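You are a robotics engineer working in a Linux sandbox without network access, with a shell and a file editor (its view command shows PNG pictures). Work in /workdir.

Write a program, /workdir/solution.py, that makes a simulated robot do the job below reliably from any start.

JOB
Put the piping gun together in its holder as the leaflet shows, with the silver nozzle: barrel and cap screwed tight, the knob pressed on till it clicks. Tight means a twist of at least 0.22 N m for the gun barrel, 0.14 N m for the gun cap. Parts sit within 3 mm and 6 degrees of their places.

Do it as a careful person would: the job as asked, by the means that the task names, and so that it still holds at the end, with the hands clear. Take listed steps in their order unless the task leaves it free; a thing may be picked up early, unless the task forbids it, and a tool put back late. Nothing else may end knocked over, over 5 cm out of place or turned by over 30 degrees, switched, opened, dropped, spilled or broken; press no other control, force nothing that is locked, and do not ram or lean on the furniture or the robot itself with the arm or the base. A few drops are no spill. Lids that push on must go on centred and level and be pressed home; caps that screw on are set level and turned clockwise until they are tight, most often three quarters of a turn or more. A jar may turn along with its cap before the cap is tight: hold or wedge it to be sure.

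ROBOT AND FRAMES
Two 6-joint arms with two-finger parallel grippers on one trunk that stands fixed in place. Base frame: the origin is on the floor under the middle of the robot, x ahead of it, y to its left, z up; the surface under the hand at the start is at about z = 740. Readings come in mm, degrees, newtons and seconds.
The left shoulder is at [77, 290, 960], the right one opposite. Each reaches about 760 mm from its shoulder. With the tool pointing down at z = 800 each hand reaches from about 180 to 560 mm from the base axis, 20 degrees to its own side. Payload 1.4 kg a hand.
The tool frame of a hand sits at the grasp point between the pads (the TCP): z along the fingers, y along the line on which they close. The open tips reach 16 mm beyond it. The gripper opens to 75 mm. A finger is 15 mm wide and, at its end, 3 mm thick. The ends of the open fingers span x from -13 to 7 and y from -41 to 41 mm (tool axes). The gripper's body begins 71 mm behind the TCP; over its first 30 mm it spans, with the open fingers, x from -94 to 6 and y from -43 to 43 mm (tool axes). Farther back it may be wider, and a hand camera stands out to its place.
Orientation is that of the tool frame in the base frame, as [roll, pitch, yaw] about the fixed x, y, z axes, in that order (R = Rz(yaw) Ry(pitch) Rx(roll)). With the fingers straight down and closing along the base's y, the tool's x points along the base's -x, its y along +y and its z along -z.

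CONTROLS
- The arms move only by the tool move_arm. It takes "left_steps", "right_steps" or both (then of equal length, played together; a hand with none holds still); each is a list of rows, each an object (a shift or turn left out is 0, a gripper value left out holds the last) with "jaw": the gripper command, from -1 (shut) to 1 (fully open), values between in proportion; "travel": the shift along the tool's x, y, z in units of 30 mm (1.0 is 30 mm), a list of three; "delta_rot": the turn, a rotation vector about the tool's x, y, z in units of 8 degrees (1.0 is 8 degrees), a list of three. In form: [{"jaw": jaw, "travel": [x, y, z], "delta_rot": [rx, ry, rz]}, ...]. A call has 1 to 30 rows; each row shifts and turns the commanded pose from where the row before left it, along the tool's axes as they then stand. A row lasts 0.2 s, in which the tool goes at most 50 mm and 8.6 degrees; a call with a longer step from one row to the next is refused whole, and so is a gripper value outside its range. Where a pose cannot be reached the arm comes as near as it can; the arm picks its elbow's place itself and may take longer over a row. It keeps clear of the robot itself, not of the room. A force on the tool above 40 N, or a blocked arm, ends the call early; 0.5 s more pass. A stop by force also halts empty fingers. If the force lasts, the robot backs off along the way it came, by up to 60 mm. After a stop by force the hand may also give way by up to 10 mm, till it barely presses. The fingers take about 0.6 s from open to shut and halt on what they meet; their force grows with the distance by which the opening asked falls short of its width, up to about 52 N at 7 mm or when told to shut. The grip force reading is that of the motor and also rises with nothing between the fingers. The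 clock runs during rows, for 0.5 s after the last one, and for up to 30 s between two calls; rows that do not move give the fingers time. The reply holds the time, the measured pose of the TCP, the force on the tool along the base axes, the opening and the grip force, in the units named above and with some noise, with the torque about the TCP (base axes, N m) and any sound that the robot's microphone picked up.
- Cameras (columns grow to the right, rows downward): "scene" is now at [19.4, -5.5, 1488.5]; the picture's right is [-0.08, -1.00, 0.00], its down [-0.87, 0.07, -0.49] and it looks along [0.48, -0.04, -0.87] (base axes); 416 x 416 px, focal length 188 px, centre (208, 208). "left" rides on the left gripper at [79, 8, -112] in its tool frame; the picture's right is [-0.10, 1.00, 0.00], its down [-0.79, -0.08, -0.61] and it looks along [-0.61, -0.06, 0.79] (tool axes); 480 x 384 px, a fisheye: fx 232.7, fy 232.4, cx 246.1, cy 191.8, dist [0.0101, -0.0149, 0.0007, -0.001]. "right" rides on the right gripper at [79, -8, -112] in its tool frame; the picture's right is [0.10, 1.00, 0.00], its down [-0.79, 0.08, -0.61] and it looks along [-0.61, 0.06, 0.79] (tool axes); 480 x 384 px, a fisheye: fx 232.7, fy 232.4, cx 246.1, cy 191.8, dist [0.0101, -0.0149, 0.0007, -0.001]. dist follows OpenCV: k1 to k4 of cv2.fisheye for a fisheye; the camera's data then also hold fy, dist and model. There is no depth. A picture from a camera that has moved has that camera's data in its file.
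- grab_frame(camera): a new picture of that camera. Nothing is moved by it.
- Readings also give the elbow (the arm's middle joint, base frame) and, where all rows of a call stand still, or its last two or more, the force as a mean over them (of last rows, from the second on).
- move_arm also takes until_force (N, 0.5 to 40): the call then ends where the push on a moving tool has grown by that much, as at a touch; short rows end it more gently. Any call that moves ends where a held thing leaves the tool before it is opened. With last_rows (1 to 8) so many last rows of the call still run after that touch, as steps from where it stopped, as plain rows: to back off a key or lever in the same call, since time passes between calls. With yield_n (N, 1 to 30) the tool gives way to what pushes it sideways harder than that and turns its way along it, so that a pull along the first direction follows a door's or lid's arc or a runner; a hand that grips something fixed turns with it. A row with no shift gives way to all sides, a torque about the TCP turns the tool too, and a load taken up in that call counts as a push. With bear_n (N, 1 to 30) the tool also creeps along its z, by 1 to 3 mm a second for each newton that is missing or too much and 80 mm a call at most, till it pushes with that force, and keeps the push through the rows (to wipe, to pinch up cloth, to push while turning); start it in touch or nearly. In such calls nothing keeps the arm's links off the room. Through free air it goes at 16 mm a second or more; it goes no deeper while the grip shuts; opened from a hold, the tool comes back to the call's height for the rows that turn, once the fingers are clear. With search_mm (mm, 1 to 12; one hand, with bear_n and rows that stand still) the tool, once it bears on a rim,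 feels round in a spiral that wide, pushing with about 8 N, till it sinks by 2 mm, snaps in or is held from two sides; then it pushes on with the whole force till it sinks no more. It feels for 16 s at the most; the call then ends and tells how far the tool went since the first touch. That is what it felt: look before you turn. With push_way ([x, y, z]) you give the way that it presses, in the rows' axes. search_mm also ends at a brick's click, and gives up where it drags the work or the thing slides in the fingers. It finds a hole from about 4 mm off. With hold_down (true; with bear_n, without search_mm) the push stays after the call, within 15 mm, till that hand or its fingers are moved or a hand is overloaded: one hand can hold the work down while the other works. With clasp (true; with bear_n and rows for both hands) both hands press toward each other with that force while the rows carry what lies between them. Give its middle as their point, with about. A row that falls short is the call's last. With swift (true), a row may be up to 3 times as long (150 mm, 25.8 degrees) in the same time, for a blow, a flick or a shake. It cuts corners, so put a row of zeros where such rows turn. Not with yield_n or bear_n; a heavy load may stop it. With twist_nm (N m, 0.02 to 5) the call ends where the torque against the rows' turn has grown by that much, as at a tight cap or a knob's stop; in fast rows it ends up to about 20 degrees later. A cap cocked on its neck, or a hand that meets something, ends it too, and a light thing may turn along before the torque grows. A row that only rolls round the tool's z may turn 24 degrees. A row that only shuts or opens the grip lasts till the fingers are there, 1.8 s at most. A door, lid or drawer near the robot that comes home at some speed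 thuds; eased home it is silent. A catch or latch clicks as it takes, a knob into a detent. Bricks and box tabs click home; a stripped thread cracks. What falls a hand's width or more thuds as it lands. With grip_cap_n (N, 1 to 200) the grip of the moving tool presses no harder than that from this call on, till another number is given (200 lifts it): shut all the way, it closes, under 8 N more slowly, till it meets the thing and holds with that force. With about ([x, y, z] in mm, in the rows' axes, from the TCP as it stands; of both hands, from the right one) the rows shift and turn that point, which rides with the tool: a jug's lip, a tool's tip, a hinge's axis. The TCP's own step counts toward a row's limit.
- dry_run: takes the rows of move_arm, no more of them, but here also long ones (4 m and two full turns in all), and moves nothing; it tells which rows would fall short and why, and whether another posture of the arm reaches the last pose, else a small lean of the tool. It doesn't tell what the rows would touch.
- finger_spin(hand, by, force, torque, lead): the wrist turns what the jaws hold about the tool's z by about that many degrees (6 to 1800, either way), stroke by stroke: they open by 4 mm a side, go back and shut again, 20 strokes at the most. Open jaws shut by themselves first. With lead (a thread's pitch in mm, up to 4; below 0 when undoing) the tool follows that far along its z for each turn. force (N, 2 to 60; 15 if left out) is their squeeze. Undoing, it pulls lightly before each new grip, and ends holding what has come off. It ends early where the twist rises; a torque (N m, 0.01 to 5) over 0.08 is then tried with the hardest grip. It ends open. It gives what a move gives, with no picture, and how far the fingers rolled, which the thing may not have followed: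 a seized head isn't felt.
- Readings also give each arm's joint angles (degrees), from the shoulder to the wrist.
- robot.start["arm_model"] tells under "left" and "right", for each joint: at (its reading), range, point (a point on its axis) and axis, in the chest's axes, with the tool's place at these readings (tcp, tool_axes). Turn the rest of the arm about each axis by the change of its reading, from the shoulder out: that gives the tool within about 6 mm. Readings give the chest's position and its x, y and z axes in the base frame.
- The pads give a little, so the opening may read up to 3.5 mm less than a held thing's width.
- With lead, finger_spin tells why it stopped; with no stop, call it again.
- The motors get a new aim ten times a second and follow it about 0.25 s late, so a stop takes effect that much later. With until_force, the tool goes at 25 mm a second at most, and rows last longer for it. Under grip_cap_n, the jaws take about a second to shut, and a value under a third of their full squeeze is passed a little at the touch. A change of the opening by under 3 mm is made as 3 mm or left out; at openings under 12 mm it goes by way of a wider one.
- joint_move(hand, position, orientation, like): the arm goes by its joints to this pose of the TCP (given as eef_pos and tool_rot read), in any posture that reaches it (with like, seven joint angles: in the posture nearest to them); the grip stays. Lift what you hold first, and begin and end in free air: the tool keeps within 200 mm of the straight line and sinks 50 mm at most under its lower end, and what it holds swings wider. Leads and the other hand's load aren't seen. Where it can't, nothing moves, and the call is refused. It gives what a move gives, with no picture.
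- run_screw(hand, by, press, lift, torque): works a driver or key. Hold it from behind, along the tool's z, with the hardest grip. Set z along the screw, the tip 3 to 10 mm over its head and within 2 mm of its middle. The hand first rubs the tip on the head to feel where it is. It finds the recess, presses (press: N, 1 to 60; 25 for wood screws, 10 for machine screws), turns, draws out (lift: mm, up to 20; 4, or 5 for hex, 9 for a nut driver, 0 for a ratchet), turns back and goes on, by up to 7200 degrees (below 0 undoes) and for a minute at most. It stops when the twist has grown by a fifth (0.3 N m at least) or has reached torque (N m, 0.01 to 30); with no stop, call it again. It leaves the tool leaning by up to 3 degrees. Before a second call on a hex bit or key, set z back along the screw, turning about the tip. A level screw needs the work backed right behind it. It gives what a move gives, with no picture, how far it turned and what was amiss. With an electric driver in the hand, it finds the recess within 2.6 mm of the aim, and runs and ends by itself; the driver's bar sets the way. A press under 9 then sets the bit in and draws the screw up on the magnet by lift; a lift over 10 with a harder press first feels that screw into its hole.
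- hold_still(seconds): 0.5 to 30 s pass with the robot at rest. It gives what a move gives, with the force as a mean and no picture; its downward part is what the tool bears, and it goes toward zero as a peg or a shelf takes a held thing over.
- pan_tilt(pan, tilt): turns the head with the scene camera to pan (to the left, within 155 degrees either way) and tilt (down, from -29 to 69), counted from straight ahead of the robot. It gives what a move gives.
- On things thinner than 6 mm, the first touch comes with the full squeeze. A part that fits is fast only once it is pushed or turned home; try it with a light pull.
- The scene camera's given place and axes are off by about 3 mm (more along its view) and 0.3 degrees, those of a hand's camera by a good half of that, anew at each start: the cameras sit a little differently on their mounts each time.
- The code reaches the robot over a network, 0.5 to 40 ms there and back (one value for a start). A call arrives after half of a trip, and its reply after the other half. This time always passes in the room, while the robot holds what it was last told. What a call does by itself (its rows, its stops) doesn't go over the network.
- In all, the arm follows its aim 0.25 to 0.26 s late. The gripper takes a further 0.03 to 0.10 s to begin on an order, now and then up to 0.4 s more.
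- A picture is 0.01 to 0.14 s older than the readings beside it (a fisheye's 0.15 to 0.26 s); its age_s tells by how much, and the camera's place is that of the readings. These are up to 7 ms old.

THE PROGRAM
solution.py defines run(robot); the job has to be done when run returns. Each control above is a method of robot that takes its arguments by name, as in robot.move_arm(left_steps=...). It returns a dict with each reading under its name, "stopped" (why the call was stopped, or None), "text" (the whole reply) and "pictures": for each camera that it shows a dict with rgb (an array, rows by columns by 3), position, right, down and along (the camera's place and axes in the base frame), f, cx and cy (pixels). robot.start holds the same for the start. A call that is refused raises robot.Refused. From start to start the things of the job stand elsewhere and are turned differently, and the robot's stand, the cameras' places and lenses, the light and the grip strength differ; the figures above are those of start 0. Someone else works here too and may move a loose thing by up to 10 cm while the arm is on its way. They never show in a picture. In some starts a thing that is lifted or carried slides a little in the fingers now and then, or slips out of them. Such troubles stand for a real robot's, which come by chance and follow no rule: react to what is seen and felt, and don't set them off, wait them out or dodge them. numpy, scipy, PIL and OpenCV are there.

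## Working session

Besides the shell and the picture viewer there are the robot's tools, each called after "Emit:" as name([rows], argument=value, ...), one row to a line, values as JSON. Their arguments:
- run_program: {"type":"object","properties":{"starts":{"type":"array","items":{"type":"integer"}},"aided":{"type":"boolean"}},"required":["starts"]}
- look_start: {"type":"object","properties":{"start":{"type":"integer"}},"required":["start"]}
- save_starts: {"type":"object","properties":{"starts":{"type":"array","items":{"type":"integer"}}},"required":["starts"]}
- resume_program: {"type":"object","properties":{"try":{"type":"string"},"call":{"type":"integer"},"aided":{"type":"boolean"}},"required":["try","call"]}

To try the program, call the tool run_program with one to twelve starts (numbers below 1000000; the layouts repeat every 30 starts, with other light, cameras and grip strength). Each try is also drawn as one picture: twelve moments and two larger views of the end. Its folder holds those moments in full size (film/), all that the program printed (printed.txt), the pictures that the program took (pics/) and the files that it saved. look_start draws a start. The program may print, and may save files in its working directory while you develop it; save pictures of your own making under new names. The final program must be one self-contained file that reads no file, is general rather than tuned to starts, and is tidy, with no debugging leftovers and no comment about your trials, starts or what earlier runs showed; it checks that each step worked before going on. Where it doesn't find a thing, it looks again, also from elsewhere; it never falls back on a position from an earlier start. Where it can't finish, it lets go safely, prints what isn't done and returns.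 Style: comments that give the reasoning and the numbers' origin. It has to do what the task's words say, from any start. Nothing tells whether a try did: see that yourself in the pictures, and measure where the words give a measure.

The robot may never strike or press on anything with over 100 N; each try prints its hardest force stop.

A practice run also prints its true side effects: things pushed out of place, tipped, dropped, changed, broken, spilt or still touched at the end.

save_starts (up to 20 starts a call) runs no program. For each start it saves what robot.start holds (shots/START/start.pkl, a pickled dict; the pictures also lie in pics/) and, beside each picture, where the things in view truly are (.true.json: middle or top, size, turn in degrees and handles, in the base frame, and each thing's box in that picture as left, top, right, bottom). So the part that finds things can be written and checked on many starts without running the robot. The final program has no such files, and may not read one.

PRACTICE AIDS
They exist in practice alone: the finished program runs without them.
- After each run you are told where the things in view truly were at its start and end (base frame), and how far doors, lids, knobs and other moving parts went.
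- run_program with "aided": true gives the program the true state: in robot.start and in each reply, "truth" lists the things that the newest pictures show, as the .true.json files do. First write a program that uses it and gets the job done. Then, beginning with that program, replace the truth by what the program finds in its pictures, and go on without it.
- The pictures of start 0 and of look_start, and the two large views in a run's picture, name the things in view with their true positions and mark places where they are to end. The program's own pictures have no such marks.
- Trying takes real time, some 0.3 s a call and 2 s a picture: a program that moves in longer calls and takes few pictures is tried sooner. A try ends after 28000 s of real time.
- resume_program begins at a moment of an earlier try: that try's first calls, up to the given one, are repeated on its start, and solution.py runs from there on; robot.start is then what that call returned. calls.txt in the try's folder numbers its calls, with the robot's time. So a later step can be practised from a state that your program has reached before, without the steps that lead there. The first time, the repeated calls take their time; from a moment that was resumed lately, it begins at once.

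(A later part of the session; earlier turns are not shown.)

```bash
cd /workdir && sed -n 1,560p solution.py
```

```text
"""Puts the piping gun together in its holder, in the leaflet's order: collar, silver nozzle (tip
down), barrel (screwed tight), plunger, cap (screwed tight), green sleeve, knob (till it clicks).

The hands truly lie some millimetres and degrees from where they are read, and the parts fit within
about a millimetre. So all is measured from the holder, with the hands' own cameras:

1. The head's camera finds the holder and the loose parts by their colours and outlines.
2. Each hand looks at the holder from six sides, which calibrates its arm.
3. Each part is looked at from close by, pinched, measured in the fingers, lowered on to the gun by
   feel, fastened where that is asked, and checked in a picture before the next one is begun.

A step that fails raises Trouble. The part is then sought afresh, wherever and however it now lies.
Lengths are in mm and angles in degrees; poses are 4 x 4 matrices, in the base frame unless told.
"""
from contextlib import suppress
from copy import copy
from dataclasses import dataclass
from functools import cache, cached_property
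from itertools import product

import cv2
import numpy as np
from scipy import ndimage
from scipy.sparse import csgraph
from scipy.spatial.transform import Rotation

X, Y, Z = np.eye(3)


# ---------------------------------------------------------------- rigid motions

def norm(v):
    return np.linalg.norm(v, axis=-1)


def unit(v):
    v = np.asarray(v, float)
    return v / (norm(v)[..., None] + 1e-12)


def wrap(angle, period=360):
    return (angle + period / 2) % period - period / 2


def ramp(value, low, high):
    return np.clip((value - low) / (high - low), 0, 1)


def shift(*p):
    """Pure translation(s), given as a vector or as x, y, z."""
    p = np.asarray(p[0] if len(p) == 1 else p, float)
    T = np.tile(np.eye(4), p.shape[:-1] + (1, 1))
    T[..., :3, 3] = p
    return T


def turn(axis, angle):
    """Rotation(s) about the coordinate axis 0, 1 or 2."""
    a = np.radians(angle)
    T = np.tile(np.eye(4), np.shape(a) + (1, 1))
    i, j = (axis + 1) % 3, (axis + 2) % 3
    T[..., i, i] = T[..., j, j] = np.cos(a)
    T[..., j, i], T[..., i, j] = np.sin(a), -np.sin(a)
    return T


def frame(R, p=(0, 0, 0)):
    T = np.eye(4)
    T[:3, :3], T[:3, 3] = R, p
    return T


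def inverse(T):
    out = np.array(T)
    out[..., :3, :3] = np.swapaxes(T[..., :3, :3], -1, -2)
    out[..., :3, 3] = -(T[..., :3, :3] * T[..., :3, 3:]).sum(-2)
    return out


def carry(T, points):
    """Points, given in the frame(s) T, in the outer frame."""
    points = np.asarray(points, float)
    if T.ndim > 2 and points.ndim > 1:
        return points @ np.swapaxes(T[..., :3, :3], -1, -2) + T[..., None, :3, 3]
    return (points @ T[:3, :3].T if T.ndim == 2 else T[..., :3, :3] @ points) + T[..., :3, 3]


def motion(x):
    """The motion with the shift x[:3] and the rotation vector x[3:]."""
    return frame(cv2.Rodrigues(np.radians(np.asarray(x[3:], float)))[0], x[:3])


def amounts(T):
    """The inverse of motion()."""
    return np.r_[T[:3, 3], Rotation.from_matrix(T[:3, :3]).as_rotvec(degrees=True)]


def adjoint(T):
    """Takes a small motion from the frame T into the outer frame."""
    A = np.zeros((6, 6))
    A[:3, :3] = A[3:, 3:] = T[:3, :3]
    A[:3, 3:] = np.radians(np.cross(T[:3, 3], T[:3, :3].T).T)
    return A


def swing(a, b):
    """The least rotation that takes the direction a to the direction b."""
    c = np.cross(a, b)
    return motion(np.r_[0, 0, 0, unit(c) * np.degrees(np.arctan2(norm(c), np.dot(a, b)))])


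def angle_between(a, b):
    return np.degrees(np.arccos(np.clip((unit(a) * unit(b)).sum(-1), -1, 1)))


def heading(v):
    return np.degrees(np.arctan2(v[..., 1], v[..., 0]))


def spread(*deviations):
    return np.diag(np.square(np.array(deviations, float)))


def ranked(options):
    """Options (merit, ...), the best first."""
    return sorted(options, key=lambda option: -option[0])


def best(options):
    return ranked(options)[0]


# ---------------------------------------------------------------- kinematics
# Lengths and ranges are those of robot.start["arm_model"]; its third joint is locked and left out.

SIDE = {"left": 1, "right": -1}
SHOULDER = np.array([60., 300., 960.])
OUTSET, UPPER_ARM, FOREARM, WRIST, HAND = 20, 264, (245, 0, 60), 74, (-44, 0, -166.3)
LOWEST = np.array([-148, -88, 30, -88, 2, -118.])    # elbow: 30, short of the stretched arm at 14
HIGHEST = np.array([173, 118, 175, 88, 178, 118.])
DOWN = turn(1, 180)                                  # tool with its fingers down, closing along y


def links(side, q):
    """The frames behind the six joints, and the tool's frame."""
    q = np.moveaxis(np.asarray(q, float), -1, 0)
    steps = (shift(SHOULDER * [1, side, 1]) @ turn(2, -side * q[0]),
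             shift(OUTSET, 0, 0) @ turn(1, q[1]),
             shift(0, 0, UPPER_ARM) @ turn(1, q[2] - 90),
             shift(FOREARM) @ turn(1, q[3] - 90),
             shift(0, 0, -WRIST) @ turn(0, side * (q[4] - 90)),
             turn(2, side * q[5]),
             shift(HAND) @ DOWN)
    frames = [steps[0]]
    for step in steps[1:]:
        frames.append(frames[-1] @ step)
    return frames


def forward(side, q):
    return links(side, q)[-1]


def jacobian(side, q, point):
    """Shift of the point (mm) and turn of the tool (degrees) for one degree of each joint."""
    frames = links(side, q)[:6]
    axes = np.stack([F[..., :3, k] * s for F, k, s in
                     zip(frames, (2, 1, 1, 1, 0, 2), (-side, 1, 1, 1, side, side))], -1)
    levers = np.stack([point - F[..., :3, 3] for F in frames], -1)
    return np.concatenate([np.radians(np.cross(axes, levers, axis=-2)), axes], -2)


def joint_angles(side, T):
    """Joint angles for the tool pose(s) T, elbow up; NaN where the arm is too short."""
    T = T @ DOWN @ shift(-np.array(HAND))
    w = T[..., :3, 3] - SHOULDER * [1, side, 1]
    azimuth = heading(w)
    R = turn(2, -azimuth) @ T
    pitch = np.arctan2(R[..., 0, 2], R[..., 2, 2])
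    x = np.hypot(w[..., 0], w[..., 1]) + WRIST * np.sin(pitch) - OUTSET
    z = w[..., 2] + WRIST * np.cos(pitch)
    a, b, c = UPPER_ARM, norm(FOREARM), np.hypot(x, z)
    with np.errstate(invalid="ignore"):
        lean = 90 - np.degrees(np.arctan2(z, x) + np.arccos((a * a + c * c - b * b) / (2 * a * c)))
        elbow = 180 - np.degrees(np.arccos((a * a + b * b - c * c) / (2 * a * b))
                                 - np.arctan2(FOREARM[2], FOREARM[0]))
    return np.stack([-side * azimuth, lean, elbow, wrap(np.degrees(pitch) + 180 - lean - elbow),
                     90 - side * np.degrees(np.arcsin(np.clip(R[..., 1, 2], -1, 1))),
                     side * np.degrees(np.arctan2(R[..., 1, 0], R[..., 1, 1]))], -1)


def joint_room(q):
    """Degrees left to the nearest joint limit."""
    return np.nan_to_num(np.minimum(q - LOWEST, HIGHEST - q).min(-1), nan=-99)


# ---------------------------------------------------------------- shapes of the things

class Shape:
    """What a camera sees of a thing (its edges), what it hides, and the room that it takes.

    lines: (from, to[, facing]); rings: (radius, z[, 1 or -1 if only its near or far half shows]);
    stripes: dark rings painted on the side; flanks: (r0, z0, r1, z1), outlines of a cone;
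    inside: tells which points lie in the material; blocks: (centre, half size, is round).
    """

    def __init__(self, inside, blocks, lines=(), rings=(), stripes=(), flanks=(), pitch=1.5):
        self.inside, self.blocks, self.flanks, self.pitch = inside, blocks, flanks, pitch
        rows = []
        for a, b, *facing in lines:
            a, b = np.array(a, float), np.array(b, float)
            for t in self.stations(norm(b - a)):
                rows.append([*(a + t * (b - a)), *unit(b - a), *(facing or [(0, 0, 0)])[0], 0])
        for dark, group in enumerate((rings, stripes)):
            for r, z, *half in group:
                for a in np.linspace(0, 2 * np.pi, int(2 * np.pi * r / pitch), endpoint=False):
                    out = np.array([np.cos(a), np.sin(a), 0])
                    rows.append([*(r * out + z * Z), *np.cross(Z, out), *out * sum(half), dark])
        self.rows = np.array(rows)

    def stations(self, length):
        return np.linspace(0, 1, max(2, int(length / self.pitch)) + 2)[1:-1]

    def edges(self, eye):
        """Points, directions and stripe marks of the edges that face the eye."""
        rows = [self.rows[((eye - self.rows[:, :3]) * self.rows[:, 6:9]).sum(1) >= 0]]
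        for r0, z0, r1, z1 in self.flanks:
            c = (r0 + (r1 - r0) * (eye[2] - z0) / (z1 - z0)) / (np.hypot(*eye[:2]) + 1e-9)
            for sign in (-1, 1) if abs(c) < 1 else ():
                a = np.arctan2(eye[1], eye[0]) + sign * np.arccos(c)
                out = np.array([np.cos(a), np.sin(a), 0])
                low, high = r0 * out + z0 * Z, r1 * out + z1 * Z
                rows.append([[*(low + t * (high - low)), *unit(high - low), 0, 0, 0, 0]
                             for t in self.stations(z1 - z0)])
        rows = np.vstack(rows)
        return rows[:, :3], rows[:, 3:6], rows[:, 9] > 0


def turned(profile, blocks, trim=None, **edges):
    """A round part from its (r, z) section; blocks are (radius, z from, z to)."""
    # The section is drawn at 4 cells a mm and shrunk by 0.5 mm, so an edge does not hide itself.
    grid = np.zeros((600, 140), np.uint8)
    cv2.fillPoly(grid, [np.round((np.array(profile) + [0, 2]) * 64).astype(np.int32)], 1, shift=4)
    grid = cv2.erode(grid, np.ones((5, 5), np.uint8), borderType=cv2.BORDER_REPLICATE) > 0

    def inside(P):
        i = np.clip((P[..., 2] * 4 + 8.5).astype(int), 0, 599)
        j = np.minimum((np.hypot(P[..., 0], P[..., 1]) * 4 + .5).astype(int), 139)
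        return grid[i, j] & trim(P) if trim else grid[i, j]

    return Shape(inside, [((0, 0, (a + b) / 2), (r, r, (b - a) / 2), True) for r, a, b in blocks],
                 **edges)


def rectangle(x, y):
    return np.array([(x, y), (-x, y), (-x, -y), (x, -y)])


def hexagon(across):
    a = np.radians(np.arange(0, 360, 60))
    return across / np.sqrt(3) * np.c_[np.cos(a), np.sin(a)]


def across_flats(P):
    x, y = np.abs(P[..., 0]), np.abs(P[..., 1])
    return np.maximum(2 * y, np.sqrt(3) * x + y)


def loop(corners, z):
    return [((*a, z), (*b, z)) for a, b in zip(corners, np.roll(corners, 1, 0))]


def posts(corners, z0, z1):
    return [((*a, z0), (*a, z1)) for a in corners]


def holder_shape():
    """A foot plate with two ears, two walls, and a top plate with a six-sided pocket and a hole."""
    def inside(P):
        x, y, z = np.abs(P[..., 0]), np.abs(P[..., 1]), P[..., 2]
        top = ((np.maximum(x, y) < 35.5) & (z > 43.4) & (z < 57.2) & (np.hypot(x, y) > 16.2)
               & ((z < 48.3) | (across_flats(P) > 51 + 2 * np.maximum(0, z - 55.1))))
        walls = (x < 33.2) & (y > 27.8) & (y < 34.2) & (z < 44)
        return top | walls | (z < 3.2) & ((x < 39.2) & (y < 44.2) | (x < 11.7) & (y < 66.5))

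    lines = (loop(rectangle(36, 36), 57.7) + posts(rectangle(36, 36), 42.9, 57.7)
             + loop(hexagon(53.9), 57.7) + loop(hexagon(50), 55.6)
             + posts(rectangle(33.7, 34.7), 3.7, 42.9) + posts(rectangle(33.7, 27.3), 3.7, 42.9))
    for s in (-1, 1):
        lines.append(((36 * s, -36, 42.9), (36 * s, 36, 42.9)))
        # Of a thin plate's two edges only the one that borders on the table is sharp.
        for a, b, out, thick in (((39.8 * s, -44.8), (39.8 * s, 44.8), s * X, 3.7),
                                 ((12.2, 44.8 * s), (39.8, 44.8 * s), s * Y, 3.7),
                                 ((-12.2, 44.8 * s), (-39.8, 44.8 * s), s * Y, 3.7),
                                 ((-12.2, 67 * s), (12.2, 67 * s), s * Y, 3),
                                 ((12.2, 44.8 * s), (12.2, 67 * s), X, 3),
                                 ((-12.2, 44.8 * s), (-12.2, 67 * s), -X, 3)):
            lines += [((*a, 0), (*b, 0), out), ((*a, thick), (*b, thick), -out)]
    return Shape(inside, [((0, 0, 29), (36, 36, 28.7), False), ((0, 0, 2), (40, 45, 2), False),
                          ((0, 0, 3), (12, 67, 4), False)],
                 lines, rings=[(15.7, 48.7), (15.7, 42.9)], pitch=2)


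# Sizes in mm, from edge fits to the hand cameras' pictures. A part's z runs up its axis from its
# lower end, as it sits in the finished gun.
SHAPES = {
    "holder": holder_shape(),
    "collar": turned(
        [(15, 0), (30, 0), (30, 23.6), (22.4, 23.6), (20.6, 22.9), (20.6, 4), (15, 4)], [(27, 0, 23.6)],
        trim=lambda P: across_flats(P) < 48,
        lines=loop(hexagon(49), 0) + loop(hexagon(49), 23.6) + posts(hexagon(49), 0, 23.6),
        rings=[(22.4, 23.6, 1), (20.5, 22.9, -1), (15, 4, 1), (15, 0, -1)]),
    "nozzle": turned(
        [(4.6, 0), (6.1, 0), (14.2, 31.1), (19.5, 31.1), (19.5, 32.8), (12.3, 32.8)],
        [(8, 0, 10), (11, 10, 20), (14, 20, 31), (19.5, 31, 33)],
        rings=[(19.5, 32.8), (19.5, 31.1, 1), (12.3, 32.8), (6.1, 0)], flanks=[(6.1, 0, 14.2, 31.1)]),
    "barrel": turned(
        [(0, 0), (20.2, 0), (20.2, 89.5), (0, 89.5)], [(20, 0, 90)],
        rings=[(19.4, 0, -1), (19.4, 89.5, -1), (20.2, 1.7, 1), (20.2, 19.8), (20.2, 77.6),
               (20.2, 87.2, 1), (13, 0), (19, 89.5)],
        stripes=[(20.25, z) for z in (30, 40, 50, 60, 70)], flanks=[(20.2, 1.7, 20.2, 87.2)]),
    "plunger": turned(
        [(0, 0), (14.5, 0), (16.8, 2.3), (16.8, 13.8), (6, 13.8), (6, 134), (0, 134)],
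        [(17, 0, 14), (6, 14, 135)],
        rings=[(14.5, 0), (16.8, 13.8), (4.8, 133.7, -1)], stripes=[(17.1, 7.2)],
        flanks=[(16.7, 2.3, 16.7, 13.8), (6, 13.8, 6, 133)]),
    "cap": turned(
        [(21, 0), (25.9, 0), (25.9, 16), (23.9, 17.3), (6.5, 17.3), (6.5, 15), (21, 15)],
        [(26, 0, 18)],
        rings=[(25.9, 0), (23.9, 17.3, -1), (6.5, 17.3)], flanks=[(25.9, 0, 25.9, 16)]),
    "sleeve": turned(
        [(6.6, 0), (11.4, 0), (11.4, 21.9), (7, 21.9), (6.6, 21)], [(11.5, 0, 22)],
        rings=[(11.3, 0), (11.4, 21.9), (7, 21.9, 1), (6.6, 21, -1)],
        flanks=[(11.3, 0, 11.4, 21.9)], pitch=1),
    "knob": turned(
        [(0, 0), (12.3, 0), (12.3, 9.2), (16.9, 9.2), (16.9, 19.1), (14, 22.2), (0, 22.2)],
        [(12.5, 0, 9), (17, 9, 23)],
        rings=[(12.3, 0), (16.9, 9.2), (16.9, 19.1), (14, 22.2)],
        flanks=[(16.9, 9.2, 16.9, 19.1), (12.3, 0, 12.3, 9.2)], pitch=1),
}


# ---------------------------------------------------------------- pictures

# Corners of one finger in the tool's frame, y counted outward from its pad.
FINGER = np.array([(7, 0, 16), (7, 3, 16), (-2, 0, 16), (-2, 3, 16), (7, 7, -15), (7, 24, -54),
                   (7, 24, -70), (7, 0, -70), (-62, 0, -64), (-62, 24, -64), (-19, 0, -3)], float)
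SIGHT_STEPS = np.cumsum(np.linspace(1, 3.5, 60))     # mm along a line of sight, to test what hides


def camera_pose(data):
    axes = np.c_[data["right"], data["down"], data["along"]]
    return frame(Rotation.from_matrix(axes).as_matrix(), data["position"])


@dataclass
class Fit:
    pose: np.ndarray
    information: np.ndarray      # of a small motion in the thing's own frame
    score: float                 # share of the expected edges that were found, 0 to 1


class Picture:
    def __init__(self, data):
        self.rgb = data["rgb"].astype(np.float32)
        self.pose = camera_pose(data)
        self.dist = data.get("dist")
        self.focal = np.array([data["f"], data.get("fy", data["f"])])
        self.centre = np.array([data["cx"], data["cy"]]) - .5    # counted from pixel centres
        self.usable = np.zeros(self.rgb.shape[:2], np.uint8)
        self.usable[3:-3, 3:-3] = 1
        if self.dist is not None:                                # a fisheye's corners are black
            v, u = np.indices(self.usable.shape)
            self.usable[np.hypot(u - self.centre[0], v - self.centre[1]) > 238] = 0

    def bent(self, angle):
        # Beyond the lens's field (1.4 rad) the polynomial would fold back into the picture.
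        return np.polyval([*self.dist[::-1], 1], np.minimum(angle, 1.4) ** 2)

    def pixels(self, points):
        P = carry(inverse(self.pose), points)
        if self.dist is None:
            return P[..., :2] / np.maximum(P[..., 2:], 1e-6) * self.focal + self.centre
        r = np.hypot(P[..., 0], P[..., 1]) + 1e-9
        angle = np.arctan2(r, P[..., 2])
        return P[..., :2] * (angle * self.bent(angle) / r)[..., None] * self.focal + self.centre

    def rays(self, uv):
        m = (np.asarray(uv, float) - self.centre) / self.focal
        if self.dist is None:
            ahead = np.ones_like(m[..., :1])
        else:
            angle = d = norm(m)[..., None] + 1e-9
            for _ in range(5):
                angle = d / self.bent(angle)
            m, ahead = m / d * np.sin(angle), np.cos(angle)
        return unit(np.concatenate([m, ahead], -1)) @ self.pose[:3, :3].T

    def on_level(self, uv, z):
        """The points at the height z that these pixels show."""
        d, eye = self.rays(uv), self.pose[:3, 3]
        return eye + d * ((z - eye[2]) / np.minimum(d[..., 2], -1e-3))[..., None]

    def colours(self, uv):
        return cv2.remap(self.rgb, uv.astype(np.float32), None, cv2.INTER_CUBIC,
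                         borderMode=cv2.BORDER_REPLICATE)

    @staticmethod
    def lookup(image, uv):
        i = np.clip(np.round(uv).astype(int), 0, np.array(image.shape[1::-1]) - 1)
        return image[i[..., 1], i[..., 0]]

    def hide_fingers(self, tool, width):
        hand = np.zeros_like(self.usable)
        hand[262:] = 1                                           # the gripper's body
        for side in (-1, 1):
            P = (FINGER + Y * width / 2) * [1, side, 1]
            P = np.vstack([(P[:, None] * t + P * (1 - t)).reshape(-1, 3) for t in (.25, .5)])
            outline = cv2.convexHull(np.round(self.pixels(carry(tool, P))).astype(np.int32))
            cv2.fillConvexPoly(hand, outline, 1)
        self.usable[cv2.dilate(hand, np.ones((7, 7), np.uint8)) > 0] = 0

    def in_sight(self, name, pose, others):
        """The edges of a thing that neither it, the fingers nor the others (name: pose) hide."""
        shape, eye = SHAPES[name], carry(inverse(pose), self.pose[:3, 3])
        P, D, stripe = shape.edges(eye)
        keep = np.flatnonzero(self.lookup(self.usable, self.pixels(carry(pose, P))))
        sight = P[keep, None] + unit(eye - P[keep])[:, None] * SIGHT_STEPS[:, None]
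        hidden = shape.inside(sight).any(1)
        for other, place in others.items():
            if other != name and norm(place[:3, 3] - pose[:3, 3]) < 260:
                hidden |= SHAPES[other].inside(carry(inverse(place) @ pose, sight)).any(1)
        keep = keep[~hidden]
        # Seen end on, the edges of a side crowd into a few pixels; there they count only once.
        cells = np.round(self.pixels(carry(pose, P[keep])) / 2) @ (1, 1e4)
        keep = keep[np.unique(cells, return_index=True)[1]]
        return P[keep], D[keep], stripe[keep]

    def traced(self, pose, P, D):
        """Pixels, directions and normals of edges in the picture."""
        uv = self.pixels(carry(pose, P))
        along = unit(self.pixels(carry(pose, P + .2 * D)) - uv)
        return uv, along, along[..., ::-1] * [1, -1]

    @cached_property
    def grain(self):
        """Each pixel's edge direction as a tensor, faded out under 3 grey levels a pixel (noise)."""
        smooth = cv2.GaussianBlur(self.rgb, (0, 0), 1.2)
        gx, gy = cv2.Sobel(smooth, -1, 1, 0) / 8, cv2.Sobel(smooth, -1, 0, 1) / 8
        G = np.dstack([(gx * gx).mean(-1), (gx * gy).mean(-1), (gy * gy).mean(-1)])
        return G * (self.usable / (G[..., 0] + G[..., 2] + 9))[..., None]

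    @cached_property
    def matt(self):
        """The picture with its hues brought out and its gleams cut off, which would pass for edges."""
        hue, light = 200 * np.log((self.rgb[..., 0] + 4) / (self.rgb[..., 2] + 4)), self.rgb.mean(-1)
        other = copy(self)
        other.rgb = np.dstack([hue, hue, np.minimum(light, cv2.medianBlur(light.astype(np.uint8), 41))])
        vars(other).pop("grain", None)
        return other

    def best_of(self, name, poses, others):
        """(Merit, pose) of the one among like poses whose edges lie best along the picture's."""
        middle = poses[len(poses) // 2]
        P, D, stripe = self.in_sight(name, middle, others)
        P, D = P[~stripe], D[~stripe]
        if len(P) < 12:
            return -1, middle
        P, D = P[::len(P) // 120 + 1], D[::len(P) // 120 + 1]
        nx, ny = self.traced(middle, P, D)[2].T
        # Less 0.35 of the edge strength, so that clutter of all directions scores next to nothing.
        merit = (self.lookup(self.grain, self.pixels(carry(poses, P)))
                 * np.c_[nx * nx - .35, 2 * nx * ny, ny * ny - .35]).sum(-1).mean(-1)
        return merit.max(), poses[merit.argmax()]

    def nearest_edges(self, uv, along, normal, stripe, reach):
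        """Offset along its normal, and weight, of the edge (or dark line) next to each point."""
        s = np.arange(-reach - 2, reach + 2.01, .5)
        across = uv[:, None] + normal[:, None] * s[:, None]
        c = sum(self.colours(across + k * along[:, None]) for k in (-1, 0, 1)) / 3
        step = np.sqrt(np.square(c[:, 4:-2] - c[:, 2:-4]).mean(-1))
        valley = np.minimum(c[:, 6:], c[:, :-6]).mean(-1) - c[:, 3:-3].mean(-1)
        strength, s = np.where(stripe[:, None], valley, step), s[4:-4]
        a, b, c = strength[:, :-2], strength[:, 1:-1], strength[:, 2:]
        merit = ((b >= a) & (b > c)) * np.sqrt(np.maximum(b, 0)) * np.exp(-(s / reach) ** 2)
        at = np.arange(len(uv)), merit.argmax(1)
        a, b, c = a[at], b[at], c[at]
        weight = np.clip((b - 3) / 10, 0, 1) * (merit[at] > 0)
        peak = s[at[1]] + .25 * (a - c) / np.minimum(a - 2 * b + c, -1e-6)
        return np.where(weight > 0, peak, 0), weight

    def fit(self, name, guess, doubt, others, start=None, reaches=(6, 4, 3, 2, 2, 1.5)):
        """Moves a thing's edges onto the picture's; doubt is the covariance of the guess."""
        pose, prior = guess if start is None else start, np.linalg.inv(doubt)
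        nudges = np.array([motion(x) for x in np.eye(6) * .02])
        for reach in reaches:
            P, D, stripe = self.in_sight(name, pose, others)
            if len(P) < 12:
                return Fit(guess, np.zeros((6, 6)), 0.)
            uv, along, normal = self.traced(pose, P, D)
            offset, weight = self.nearest_edges(uv, along, normal, stripe, reach)
            J = ((self.pixels(carry(pose @ nudges, P)) - uv) * normal).sum(-1).T / .02
            pull, x = prior @ amounts(inverse(guess) @ pose), np.zeros(6)
            for scale in reach * np.array([1, .6, .4, .3]):      # stray edges count less and less
                w = weight / (1 + ((offset - J @ x) / scale) ** 2) ** 2
                information = J.T * w @ J
                x = np.linalg.solve(information + prior, J.T @ (w * offset) - pull)
            pose = pose @ motion(x)
        found = weight * (np.abs(offset - J @ x) < .8)
        found *= self.straight(uv + normal * offset[:, None], normal)
        return Fit(pose, information, float(found.sum() / max(len(P), 40)))    # a glimpse proves little

    def straight(self, uv, normal):
        """1 where the edges round a pixel run as expected, 0 on speckle, which has edges every way."""
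        xx, xy, yy = self.lookup(cv2.GaussianBlur(self.grain, (0, 0), 1.5), uv).T
        nx, ny = normal.T
        return ramp((xx * nx * nx + 2 * xy * nx * ny + yy * ny * ny) / (xx + yy + 1e-9), .6, .85)

    def ring(self, pose, radius, z):
        """Logarithms of the colours along a circle round a thing's axis."""
        points = carry(pose @ turn(2, np.arange(0, 360, 15)), (radius, 0, z))
        return np.log(np.abs(self.colours(self.pixels(points)[None])[0]) + 4)

    def hollow(self, pose, inner, outer, z):
        """How much darker a thing's face at z is at one radius than at another, from 0 to 1."""
        return ramp(np.mean(self.ring(pose, outer, z) - self.ring(pose, inner, z)), .05, .35)

    def steel_in(self, collar):
        """Whether the collar's floor is covered: steel mirrors only half of the pink round it."""
        floor, rim = (self.ring(collar, radius, z) @ (1, -1, 0) for radius, z in ((17, 5.5), (22.9, 23.6)))
        return np.percentile(floor, 20) < .88 * np.median(rim)

    def last_line(self, pose, others):
        """How plainly the barrel's line 20 mm from its top shows; there is none 20 from its foot."""
        P, D, stripe = self.in_sight("barrel", pose, others)
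        last = stripe & (P[:, 2] > 65)
        if last.sum() < 8:
            return 0.
        return self.nearest_edges(*self.traced(pose, P[last], D[last]), stripe[last], 1.5)[1].mean()


# ---------------------------------------------------------------- one arm

STIFFNESS = np.radians([80, 80, 80, 10, 10, 10])     # N m a degree: torque over lag in a push
# What the motors do not see: give under the hand's weight (degrees a mm of lever), and gear play.
SAG = np.array([0, .11, 0, .44, .6, 0]) / 100
PLAY = np.array([.13, .03, .02, 0, .05, .06])
TRAIL, SOFT = 4., .4                 # a sinking tool trails by 4 mm; each mm more presses with 0.4 N
PINCH = np.array([1., 0., 9.])       # middle of the pads' bearing area, in the tool's frame


def ease(rows):
    """Shares of a move, row by row, that starts and ends gently and tops at 1 / rows a row."""
    count = int(rows * np.pi / 2) + 1
    return (1 - np.cos(np.pi * np.arange(1, count + 1) / count)) / 2


class Trouble(Exception):
    """A step did not work."""
```

```bash
cd /workdir && sed -n 560,900p solution.py
```

```text
class Calibration:
    """Where the hand truly is for given joint angles: a Kalman filter fed with views of the holder.

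    Its state: the joints' zero errors, their errors that change from posture to posture, the
    shoulder's misplacement and the hand camera's.
    """
    DRIFT = np.array([.05, .04, .04, .08, .08, .06])

    def __init__(self, side, mount):
        self.side, self.mount, self.shoulder = side, mount, shift(SHOULDER * [1, side, 1])
        self.state = np.zeros(24)
        self.state[[1, 16]] = .5, -.8          # the arm's root leans under its weight
        self.doubt = spread(.5, .5, .5, 3, 1, 4, *self.DRIFT, 12, 8, 4, .4, .5, .3,
                            1.5, 1.5, 1.5, .15, .15, .15)

    def allow_for(self, holder, doubt):
        """All is measured from the holder, so an error in its place is one more of the shoulder."""
        A = adjoint(inverse(self.shoulder) @ holder)
        self.doubt[12:18, 12:18] += A @ doubt @ A.T

    def age(self, travel):
        keep = np.ones(24)
        keep[6:12] = np.exp(-travel / 12)      # 12 degrees on, the posture counts as a new one
        self.state *= keep
        self.doubt *= np.outer(keep, keep)
        self.doubt[6:12, 6:12] += spread(*self.DRIFT) * (1 - keep[6] ** 2)

    def root(self):
        return self.shoulder @ motion(self.state[12:18]) @ inverse(self.shoulder)

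    def errors(self, q):
        weight = carry(forward(self.side, q), (-40, 0, -90))     # the hand's centre of mass
        levers = -np.degrees(jacobian(self.side, q, weight)[..., 2, :])
        return self.state[:6] + self.state[6:12] + SAG * levers

    def links(self, q):
        root = self.root()
        return [root @ F for F in links(self.side, q + self.errors(q))]

    def tool(self, q):
        return self.links(q)[-1]

    def angles(self, tool):
        q = joint_angles(self.side, inverse(self.root()) @ tool)
        return q - self.errors(q - self.state[:6])

    def lens(self):
        return self.mount @ motion(self.state[18:])

    def camera(self, q):
        """The camera's pose, and how it shifts and turns, in its own axes, with the state."""
        q = q + self.errors(q)
        T = forward(self.side, q) @ self.lens()
        J = np.kron(np.eye(2), T[:3, :3].T) @ jacobian(self.side, q, T[:3, 3])
        return self.root() @ T, np.hstack([J, J, adjoint(inverse(T) @ self.shoulder), np.eye(6)])

    def camera_doubt(self, q):
        J = self.camera(q)[1]
        return J @ self.doubt @ J.T + spread(.15, .15, .15, .03, .03, .03)

    def learn(self, q, camera, information):
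        noise = np.linalg.inv(information + 1e-4 * np.eye(6)) + spread(.15, .15, .15, .03, .03, .03)
        before = self.state.copy()
        for _ in range(3):
            T, J = self.camera(q)
            gain = self.doubt @ J.T @ np.linalg.inv(J @ self.doubt @ J.T + noise)
            self.state = before + gain @ (amounts(inverse(T) @ camera) + J @ (self.state - before))
        self.doubt -= gain @ J @ self.doubt


class Arm:
    def __init__(self, robot, name):
        self.robot, self.name, self.side = robot, name, SIDE[name]
        self.reply = robot.start
        self.motors = joint_angles(self.side, self.read_pose())
        self.q, self.aim = self.motors.copy(), self.motors.copy()
        self.aim_known = False
        self.model = Calibration(self.side, inverse(self.read_pose())
                                 @ camera_pose(robot.start["pictures"][name]))
        self.holds = None                      # the part in the fingers
        self.taken = self.held = None          # its pose in the tool's frame, at the grip and now
        self.span = 0.                         # its width between the pads
        self.mishaps = []                      # postures in which something went wrong
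        self.heard = ""                        # the sounds during its moves

    def reading(self, what):
        return self.reply[f"{self.name}_{what}"]

    def read_pose(self):
        R = Rotation.from_euler("xyz", self.reading("tool_rot"), degrees=True).as_matrix()
        return frame(R, self.reading("eef_pos"))

    def take_in(self, pose):
        """The pose is read finer than the joints are, so the angles are worked out from it."""
        self.motors = joint_angles(self.side, pose)
        q = np.clip(self.q, self.motors - PLAY, self.motors + PLAY)
        self.model.age(np.abs(q - self.q).max())
        self.q = q

    @property
    def tool(self):
        return self.model.tool(self.q)

    @property
    def width(self):
        return self.reading("width")

    def spans(self, width):
        """Whether the shut fingers stand that wide; the pads give by up to 3.5 mm."""
        return abs(self.width - width) < 5

    @property
    def load(self):
        """The pose of the held part."""
        return self.tool @ self.held

    def play(self, aims, width=None, **options):
        """Sends joint aims as rows. Rows count from the last aim, so that is kept track of."""
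        rows, path = [], [self.aim]
        for aim, w in zip(aims, np.broadcast_to(width, len(aims))):
            x = amounts(inverse(forward(self.side, path[-1])) @ forward(self.side, aim))
            parts = int(max(norm(x[:3]) / 47, norm(x[3:]) / 8.3)) + 1      # a row's limits: 50, 8.6
            for q in np.linspace(path[-1], aim, parts + 1)[1:]:
                x = amounts(inverse(forward(self.side, path[-1])) @ forward(self.side, q))
                rows.append({"travel": list(x[:3] / 30), "delta_rot": list(x[3:] / 8)})
                if w is not None:
                    rows[-1]["jaw"] = float(np.clip(w / 37.5 - 1, -1, 1))
                path.append(q)
        for first in range(0, len(rows), 30):
            self.reply = self.robot.move_arm(**{f"{self.name}_steps": rows[first:first + 30]}, **options)
            self.take_in(self.read_pose())
            self.heard += self.reply.get("heard", "")
            self.aim = path[min(first + 30, len(rows))]
            stop = self.reply["stopped"] or next((key for key in self.reply if "out of reach" in key), None)
            if stop:
                self.aim, self.aim_known = self.motors.copy(), False
                raise Trouble(stop)

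    def anchor(self):
        """In free air: sets the aim outright, at the start and after a stop has shifted it."""
        if not self.aim_known:
            self.aim = self.motors.copy()
            self.reply = self.robot.joint_move(
                hand=self.name, position=self.reading("eef_pos"),
                orientation=self.reading("tool_rot"), like=self.reading("joint angles"))
            self.take_in(self.read_pose())
            self.aim_known = True

    def glide(self, stops, speed=45, width=None):
        """Goes through joint postures, easing in and out of each; speed in mm (or 1/5.5 degree) a row."""
        aims = [self.aim]
        for stop in stops:
            T = forward(self.side, np.linspace(aims[-1], stop, 9))
            steps = np.array([amounts(step) for step in inverse(T[:-1]) @ T[1:]])
            size = 8 * max(norm(steps[:, :3]).max(), 5.5 * norm(steps[:, 3:]).max())
            aims += list(aims[-1] + np.outer(ease(size / speed), stop - aims[-1]))
        self.play(aims[1:] + aims[-1:], width)

    def follow(self, tools, lead=0, **options):
        """One row for each pose; lead is added to the joints' aims."""
        path = self.model.angles(tools)
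        if joint_room(path).min() < -1:
            raise Trouble("the way is out of the arm's reach")
        self.play(path + lead, **options)

    def slide(self, tool, speed=20, **options):
        """Goes straight to a pose near by."""
        here = self.tool
        x = amounts(inverse(here) @ tool)
        shares = ease(max(norm(x[:3]), 5.5 * norm(x[3:])) / speed)
        self.follow(np.array([here @ motion(x * s) for s in shares]),
                    np.outer(1 - shares, self.aim - self.q), **options)

    def push(self, way, rows=1):
        """Shifts the aim, and so keeps the lead that it has over the tool."""
        self.follow(shift(np.linspace(0, way, rows + 1)[1:]) @ self.model.tool(self.aim))

    def miss(self, tool, point):
        """By how much a point of the tool falls short of where that pose would have it."""
        return carry(tool, point) - carry(self.tool, point)

    def lead(self, point):
        return self.miss(self.model.tool(self.aim), point)

    def settle(self, tool, within, height, tries=8):
        """Friction leaves the pads 1 mm aside and 4 mm off in height; this adds the miss to the aim."""
        for _ in range(tries):
            miss = self.miss(tool, PINCH)
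            if norm(miss[:2]) < within and abs(miss[2]) < height:
                return
            # Friction alone shows as 3 N upward, and takes a lead of 13 mm, at the most.
            if self.reading("contact_force")[2] > 4.5 or norm(self.lead(PINCH)) > 18:
                if norm(miss) > 5:
                    raise Trouble("the hand meets something")
                return self.relax()
            self.push(miss * (.7, .7, .9))

    def give(self, force, point, torque=(0, 0, 0)):
        """The joint offsets with which the soft arm exerts a force (N) and a torque (N m)."""
        J = jacobian(self.side, self.q, carry(forward(self.side, self.q), point))
        return (np.degrees(J[:3].T @ force) / 1000 + J[3:].T @ torque) / STIFFNESS

    def sink(self, tool, point, creep, force):
        """Goes down toward a pose until the tool bears with that force.

        While more than creep is left, it takes small steps and steers the point. It tells the height
        that was left when the point was last within 4 mm of its line.
        """
        trim, left = self.lead(point) * (1, 1, 0), np.inf
        level = self.lead(point)[2] - self.miss(tool, point)[2]
        while True:
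            miss = self.miss(tool, point)
            gap, push = -miss[2], SOFT * (-miss[2] - level - TRAIL)
            left = gap if norm(miss[:2]) < 4 else left
            deflected = gap < creep and norm(miss[:2]) > 5       # it is sliding down the outside
            if push >= force or gap < -12 or deflected:
                return left
            if gap > creep or norm(miss[:2]) > 1.5:
                trim += miss * (.5, .5, 0)
            touches = push > .6
            step = 3.5 if touches else 1.5 if gap > creep else np.clip(gap - 3, 2.5, 14)
            level -= step
            # An aim far beyond a touch would also push sideways; that part of it goes in as a force.
            ahead = min(gap - level, TRAIL + (0 if touches else step))
            heights = gap - ahead + (0 if touches else np.linspace(step, 0, int(step / 5) + 2)[1:])
            self.follow(shift(trim + np.outer(heights, Z)) @ tool,
                        self.give(-Z * SOFT * (gap - level - ahead), point))

    def rub(self, radius):
        """Circles twice while it keeps pushing, so that a part on a rim finds its way in."""
        angles = np.linspace(0, 4 * np.pi, 17)
        ways = np.c_[np.cos(angles), np.sin(angles), 0 * angles] * radius
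        self.follow(shift(np.vstack([ways, 0 * Z])) @ self.model.tool(self.aim))

    def relax(self):
        self.play(np.linspace(self.aim, self.q, 3 + int(norm(self.lead(PINCH)) / 20))[1:])

    def rise(self, height):
        """Straight up, as far as the arm reaches."""
        tools = shift(np.outer(np.linspace(height, 0, 5, endpoint=False), Z)) @ self.tool
        reached = joint_room(self.model.angles(tools)) > 0
        if reached.any():
            self.slide(tools[reached.argmax()])

    def close(self, squeeze):
        self.play([self.aim] * (6 if squeeze > 8 else 25), 0, grip_cap_n=squeeze)    # slow under 8 N

    def open(self, width):
        self.relax()
        self.play([self.aim] * 3, width, grip_cap_n=200)

    def look(self):
        # The arm is 0.25 s late and the picture as old again, so it would show the arm still moving.
        self.reply = self.robot.hold_still(seconds=.5)
        if any("leant on" in key for key in self.reply):
            raise Trouble("the arm leans on something")
        picture = Picture(self.robot.grab_frame(camera=self.name)["pictures"][self.name])
        self.take_in(picture.pose @ inverse(self.model.mount))
        picture.pose = self.model.camera(self.q)[0]
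        picture.hide_fingers(picture.pose @ inverse(self.model.mount), self.width)
        return picture


# ---------------------------------------------------------------- finding things by colour

TABLE = 740.
MAP_ORIGIN, MAP_CELL, MAP_SIZE = np.array([0., -800.]), 4., (250, 400)   # what the arms can sweep
TINT = {"holder": "dark", "collar": "pink", "nozzle": "grey", "barrel": "white",
        "plunger": "white", "cap": "pink", "sleeve": "green", "knob": "pink"}
# A lying part, by its shape: the height of its origin over the table, and the slope of its axis.
RIMS = {"collar": [(24.5, 0)], "nozzle": [(5.6, 23.3)], "barrel": [(20, 0)], "plunger": [(17, -4.7)],
        "cap": [(25.9, 0)], "sleeve": [(11.3, 0)], "knob": [(16.9, 0), (11, 26.6)]}
# Tilts at which an upturned part's middle is 10 degrees or more past the rim that it stood on.
TOPPLES = {"collar": 102, "nozzle": 108, "cap": 102, "knob": 102}


def map_cells():
    return MAP_ORIGIN + MAP_CELL * np.moveaxis(np.indices(MAP_SIZE), 0, -1)


def on_map(cells, points):
    return Picture.lookup(cells, (points[..., 1::-1] - MAP_ORIGIN[::-1]) / MAP_CELL)


def length_of(name):
    return max(centre[2] + half[2] for centre, half, _ in SHAPES[name].blocks)


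def middle_of(name, pose):
    return carry(pose, Z * length_of(name) / 2)


def end_for_end(name):
    return shift(0, 0, length_of(name)) @ turn(1, 180)


def top_toward(name, pose, eye):
    """1 where a part's top faces the eye, -1 where its foot does, 0 where its side does."""
    return unit(eye - middle_of(name, pose)) @ pose[:3, 2]


def is_lying(pose):
    return abs(pose[2, 2]) < .7


def is_upturned(pose):
    return pose[2, 2] < -.7


def as_laid_out(name, pose):
    """Parts are laid out on the bare table, standing as they go into the gun; only the barrel lies."""
    tilt, height = (90, 20) if name == "barrel" else (0, 0)
    return abs(angle_between(pose[:3, 2], Z) - tilt) < 5 and pose[2, 3] - TABLE < height + 7


def hull_points(block):
    centre, (x, y, z), is_round = block
    corners = hexagon(2 * x * .93) if is_round else rectangle(x, y)
    return np.vstack([np.c_[corners, np.full(len(corners), s * z)] for s in (-1, 1)]) + centre


def resting_poses(name, step):
    """The ways in which a thing can rest on the table, with its middle over the origin."""
    ways = [turn(2, a) for a in range(0, 180, step)] if name == "holder" else [np.eye(4)]
    if name not in ("holder", "plunger", "sleeve"):
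        ways.append(end_for_end(name))
    for radius, slope in RIMS.get(name, ()):
        lying = shift(0, 0, radius) @ turn(1, 90 - slope) @ turn(2, 30)
        ways += [turn(2, a) @ lying for a in range(0, 360, step)]
    return [shift(*-middle_of(name, T)[:2], TABLE) @ T for T in ways]


def poised(name, way, height=0):
    """A part in that attitude, its middle over the origin and its lowest point so high over the table."""
    return shift(*-middle_of(name, way)[:2], TABLE + height - carry(way, skin(name))[:, 2].min()) @ way


def toppling_poses(name):
    """Ways to let go of an upturned part so that it falls on to its side, and not back."""
```

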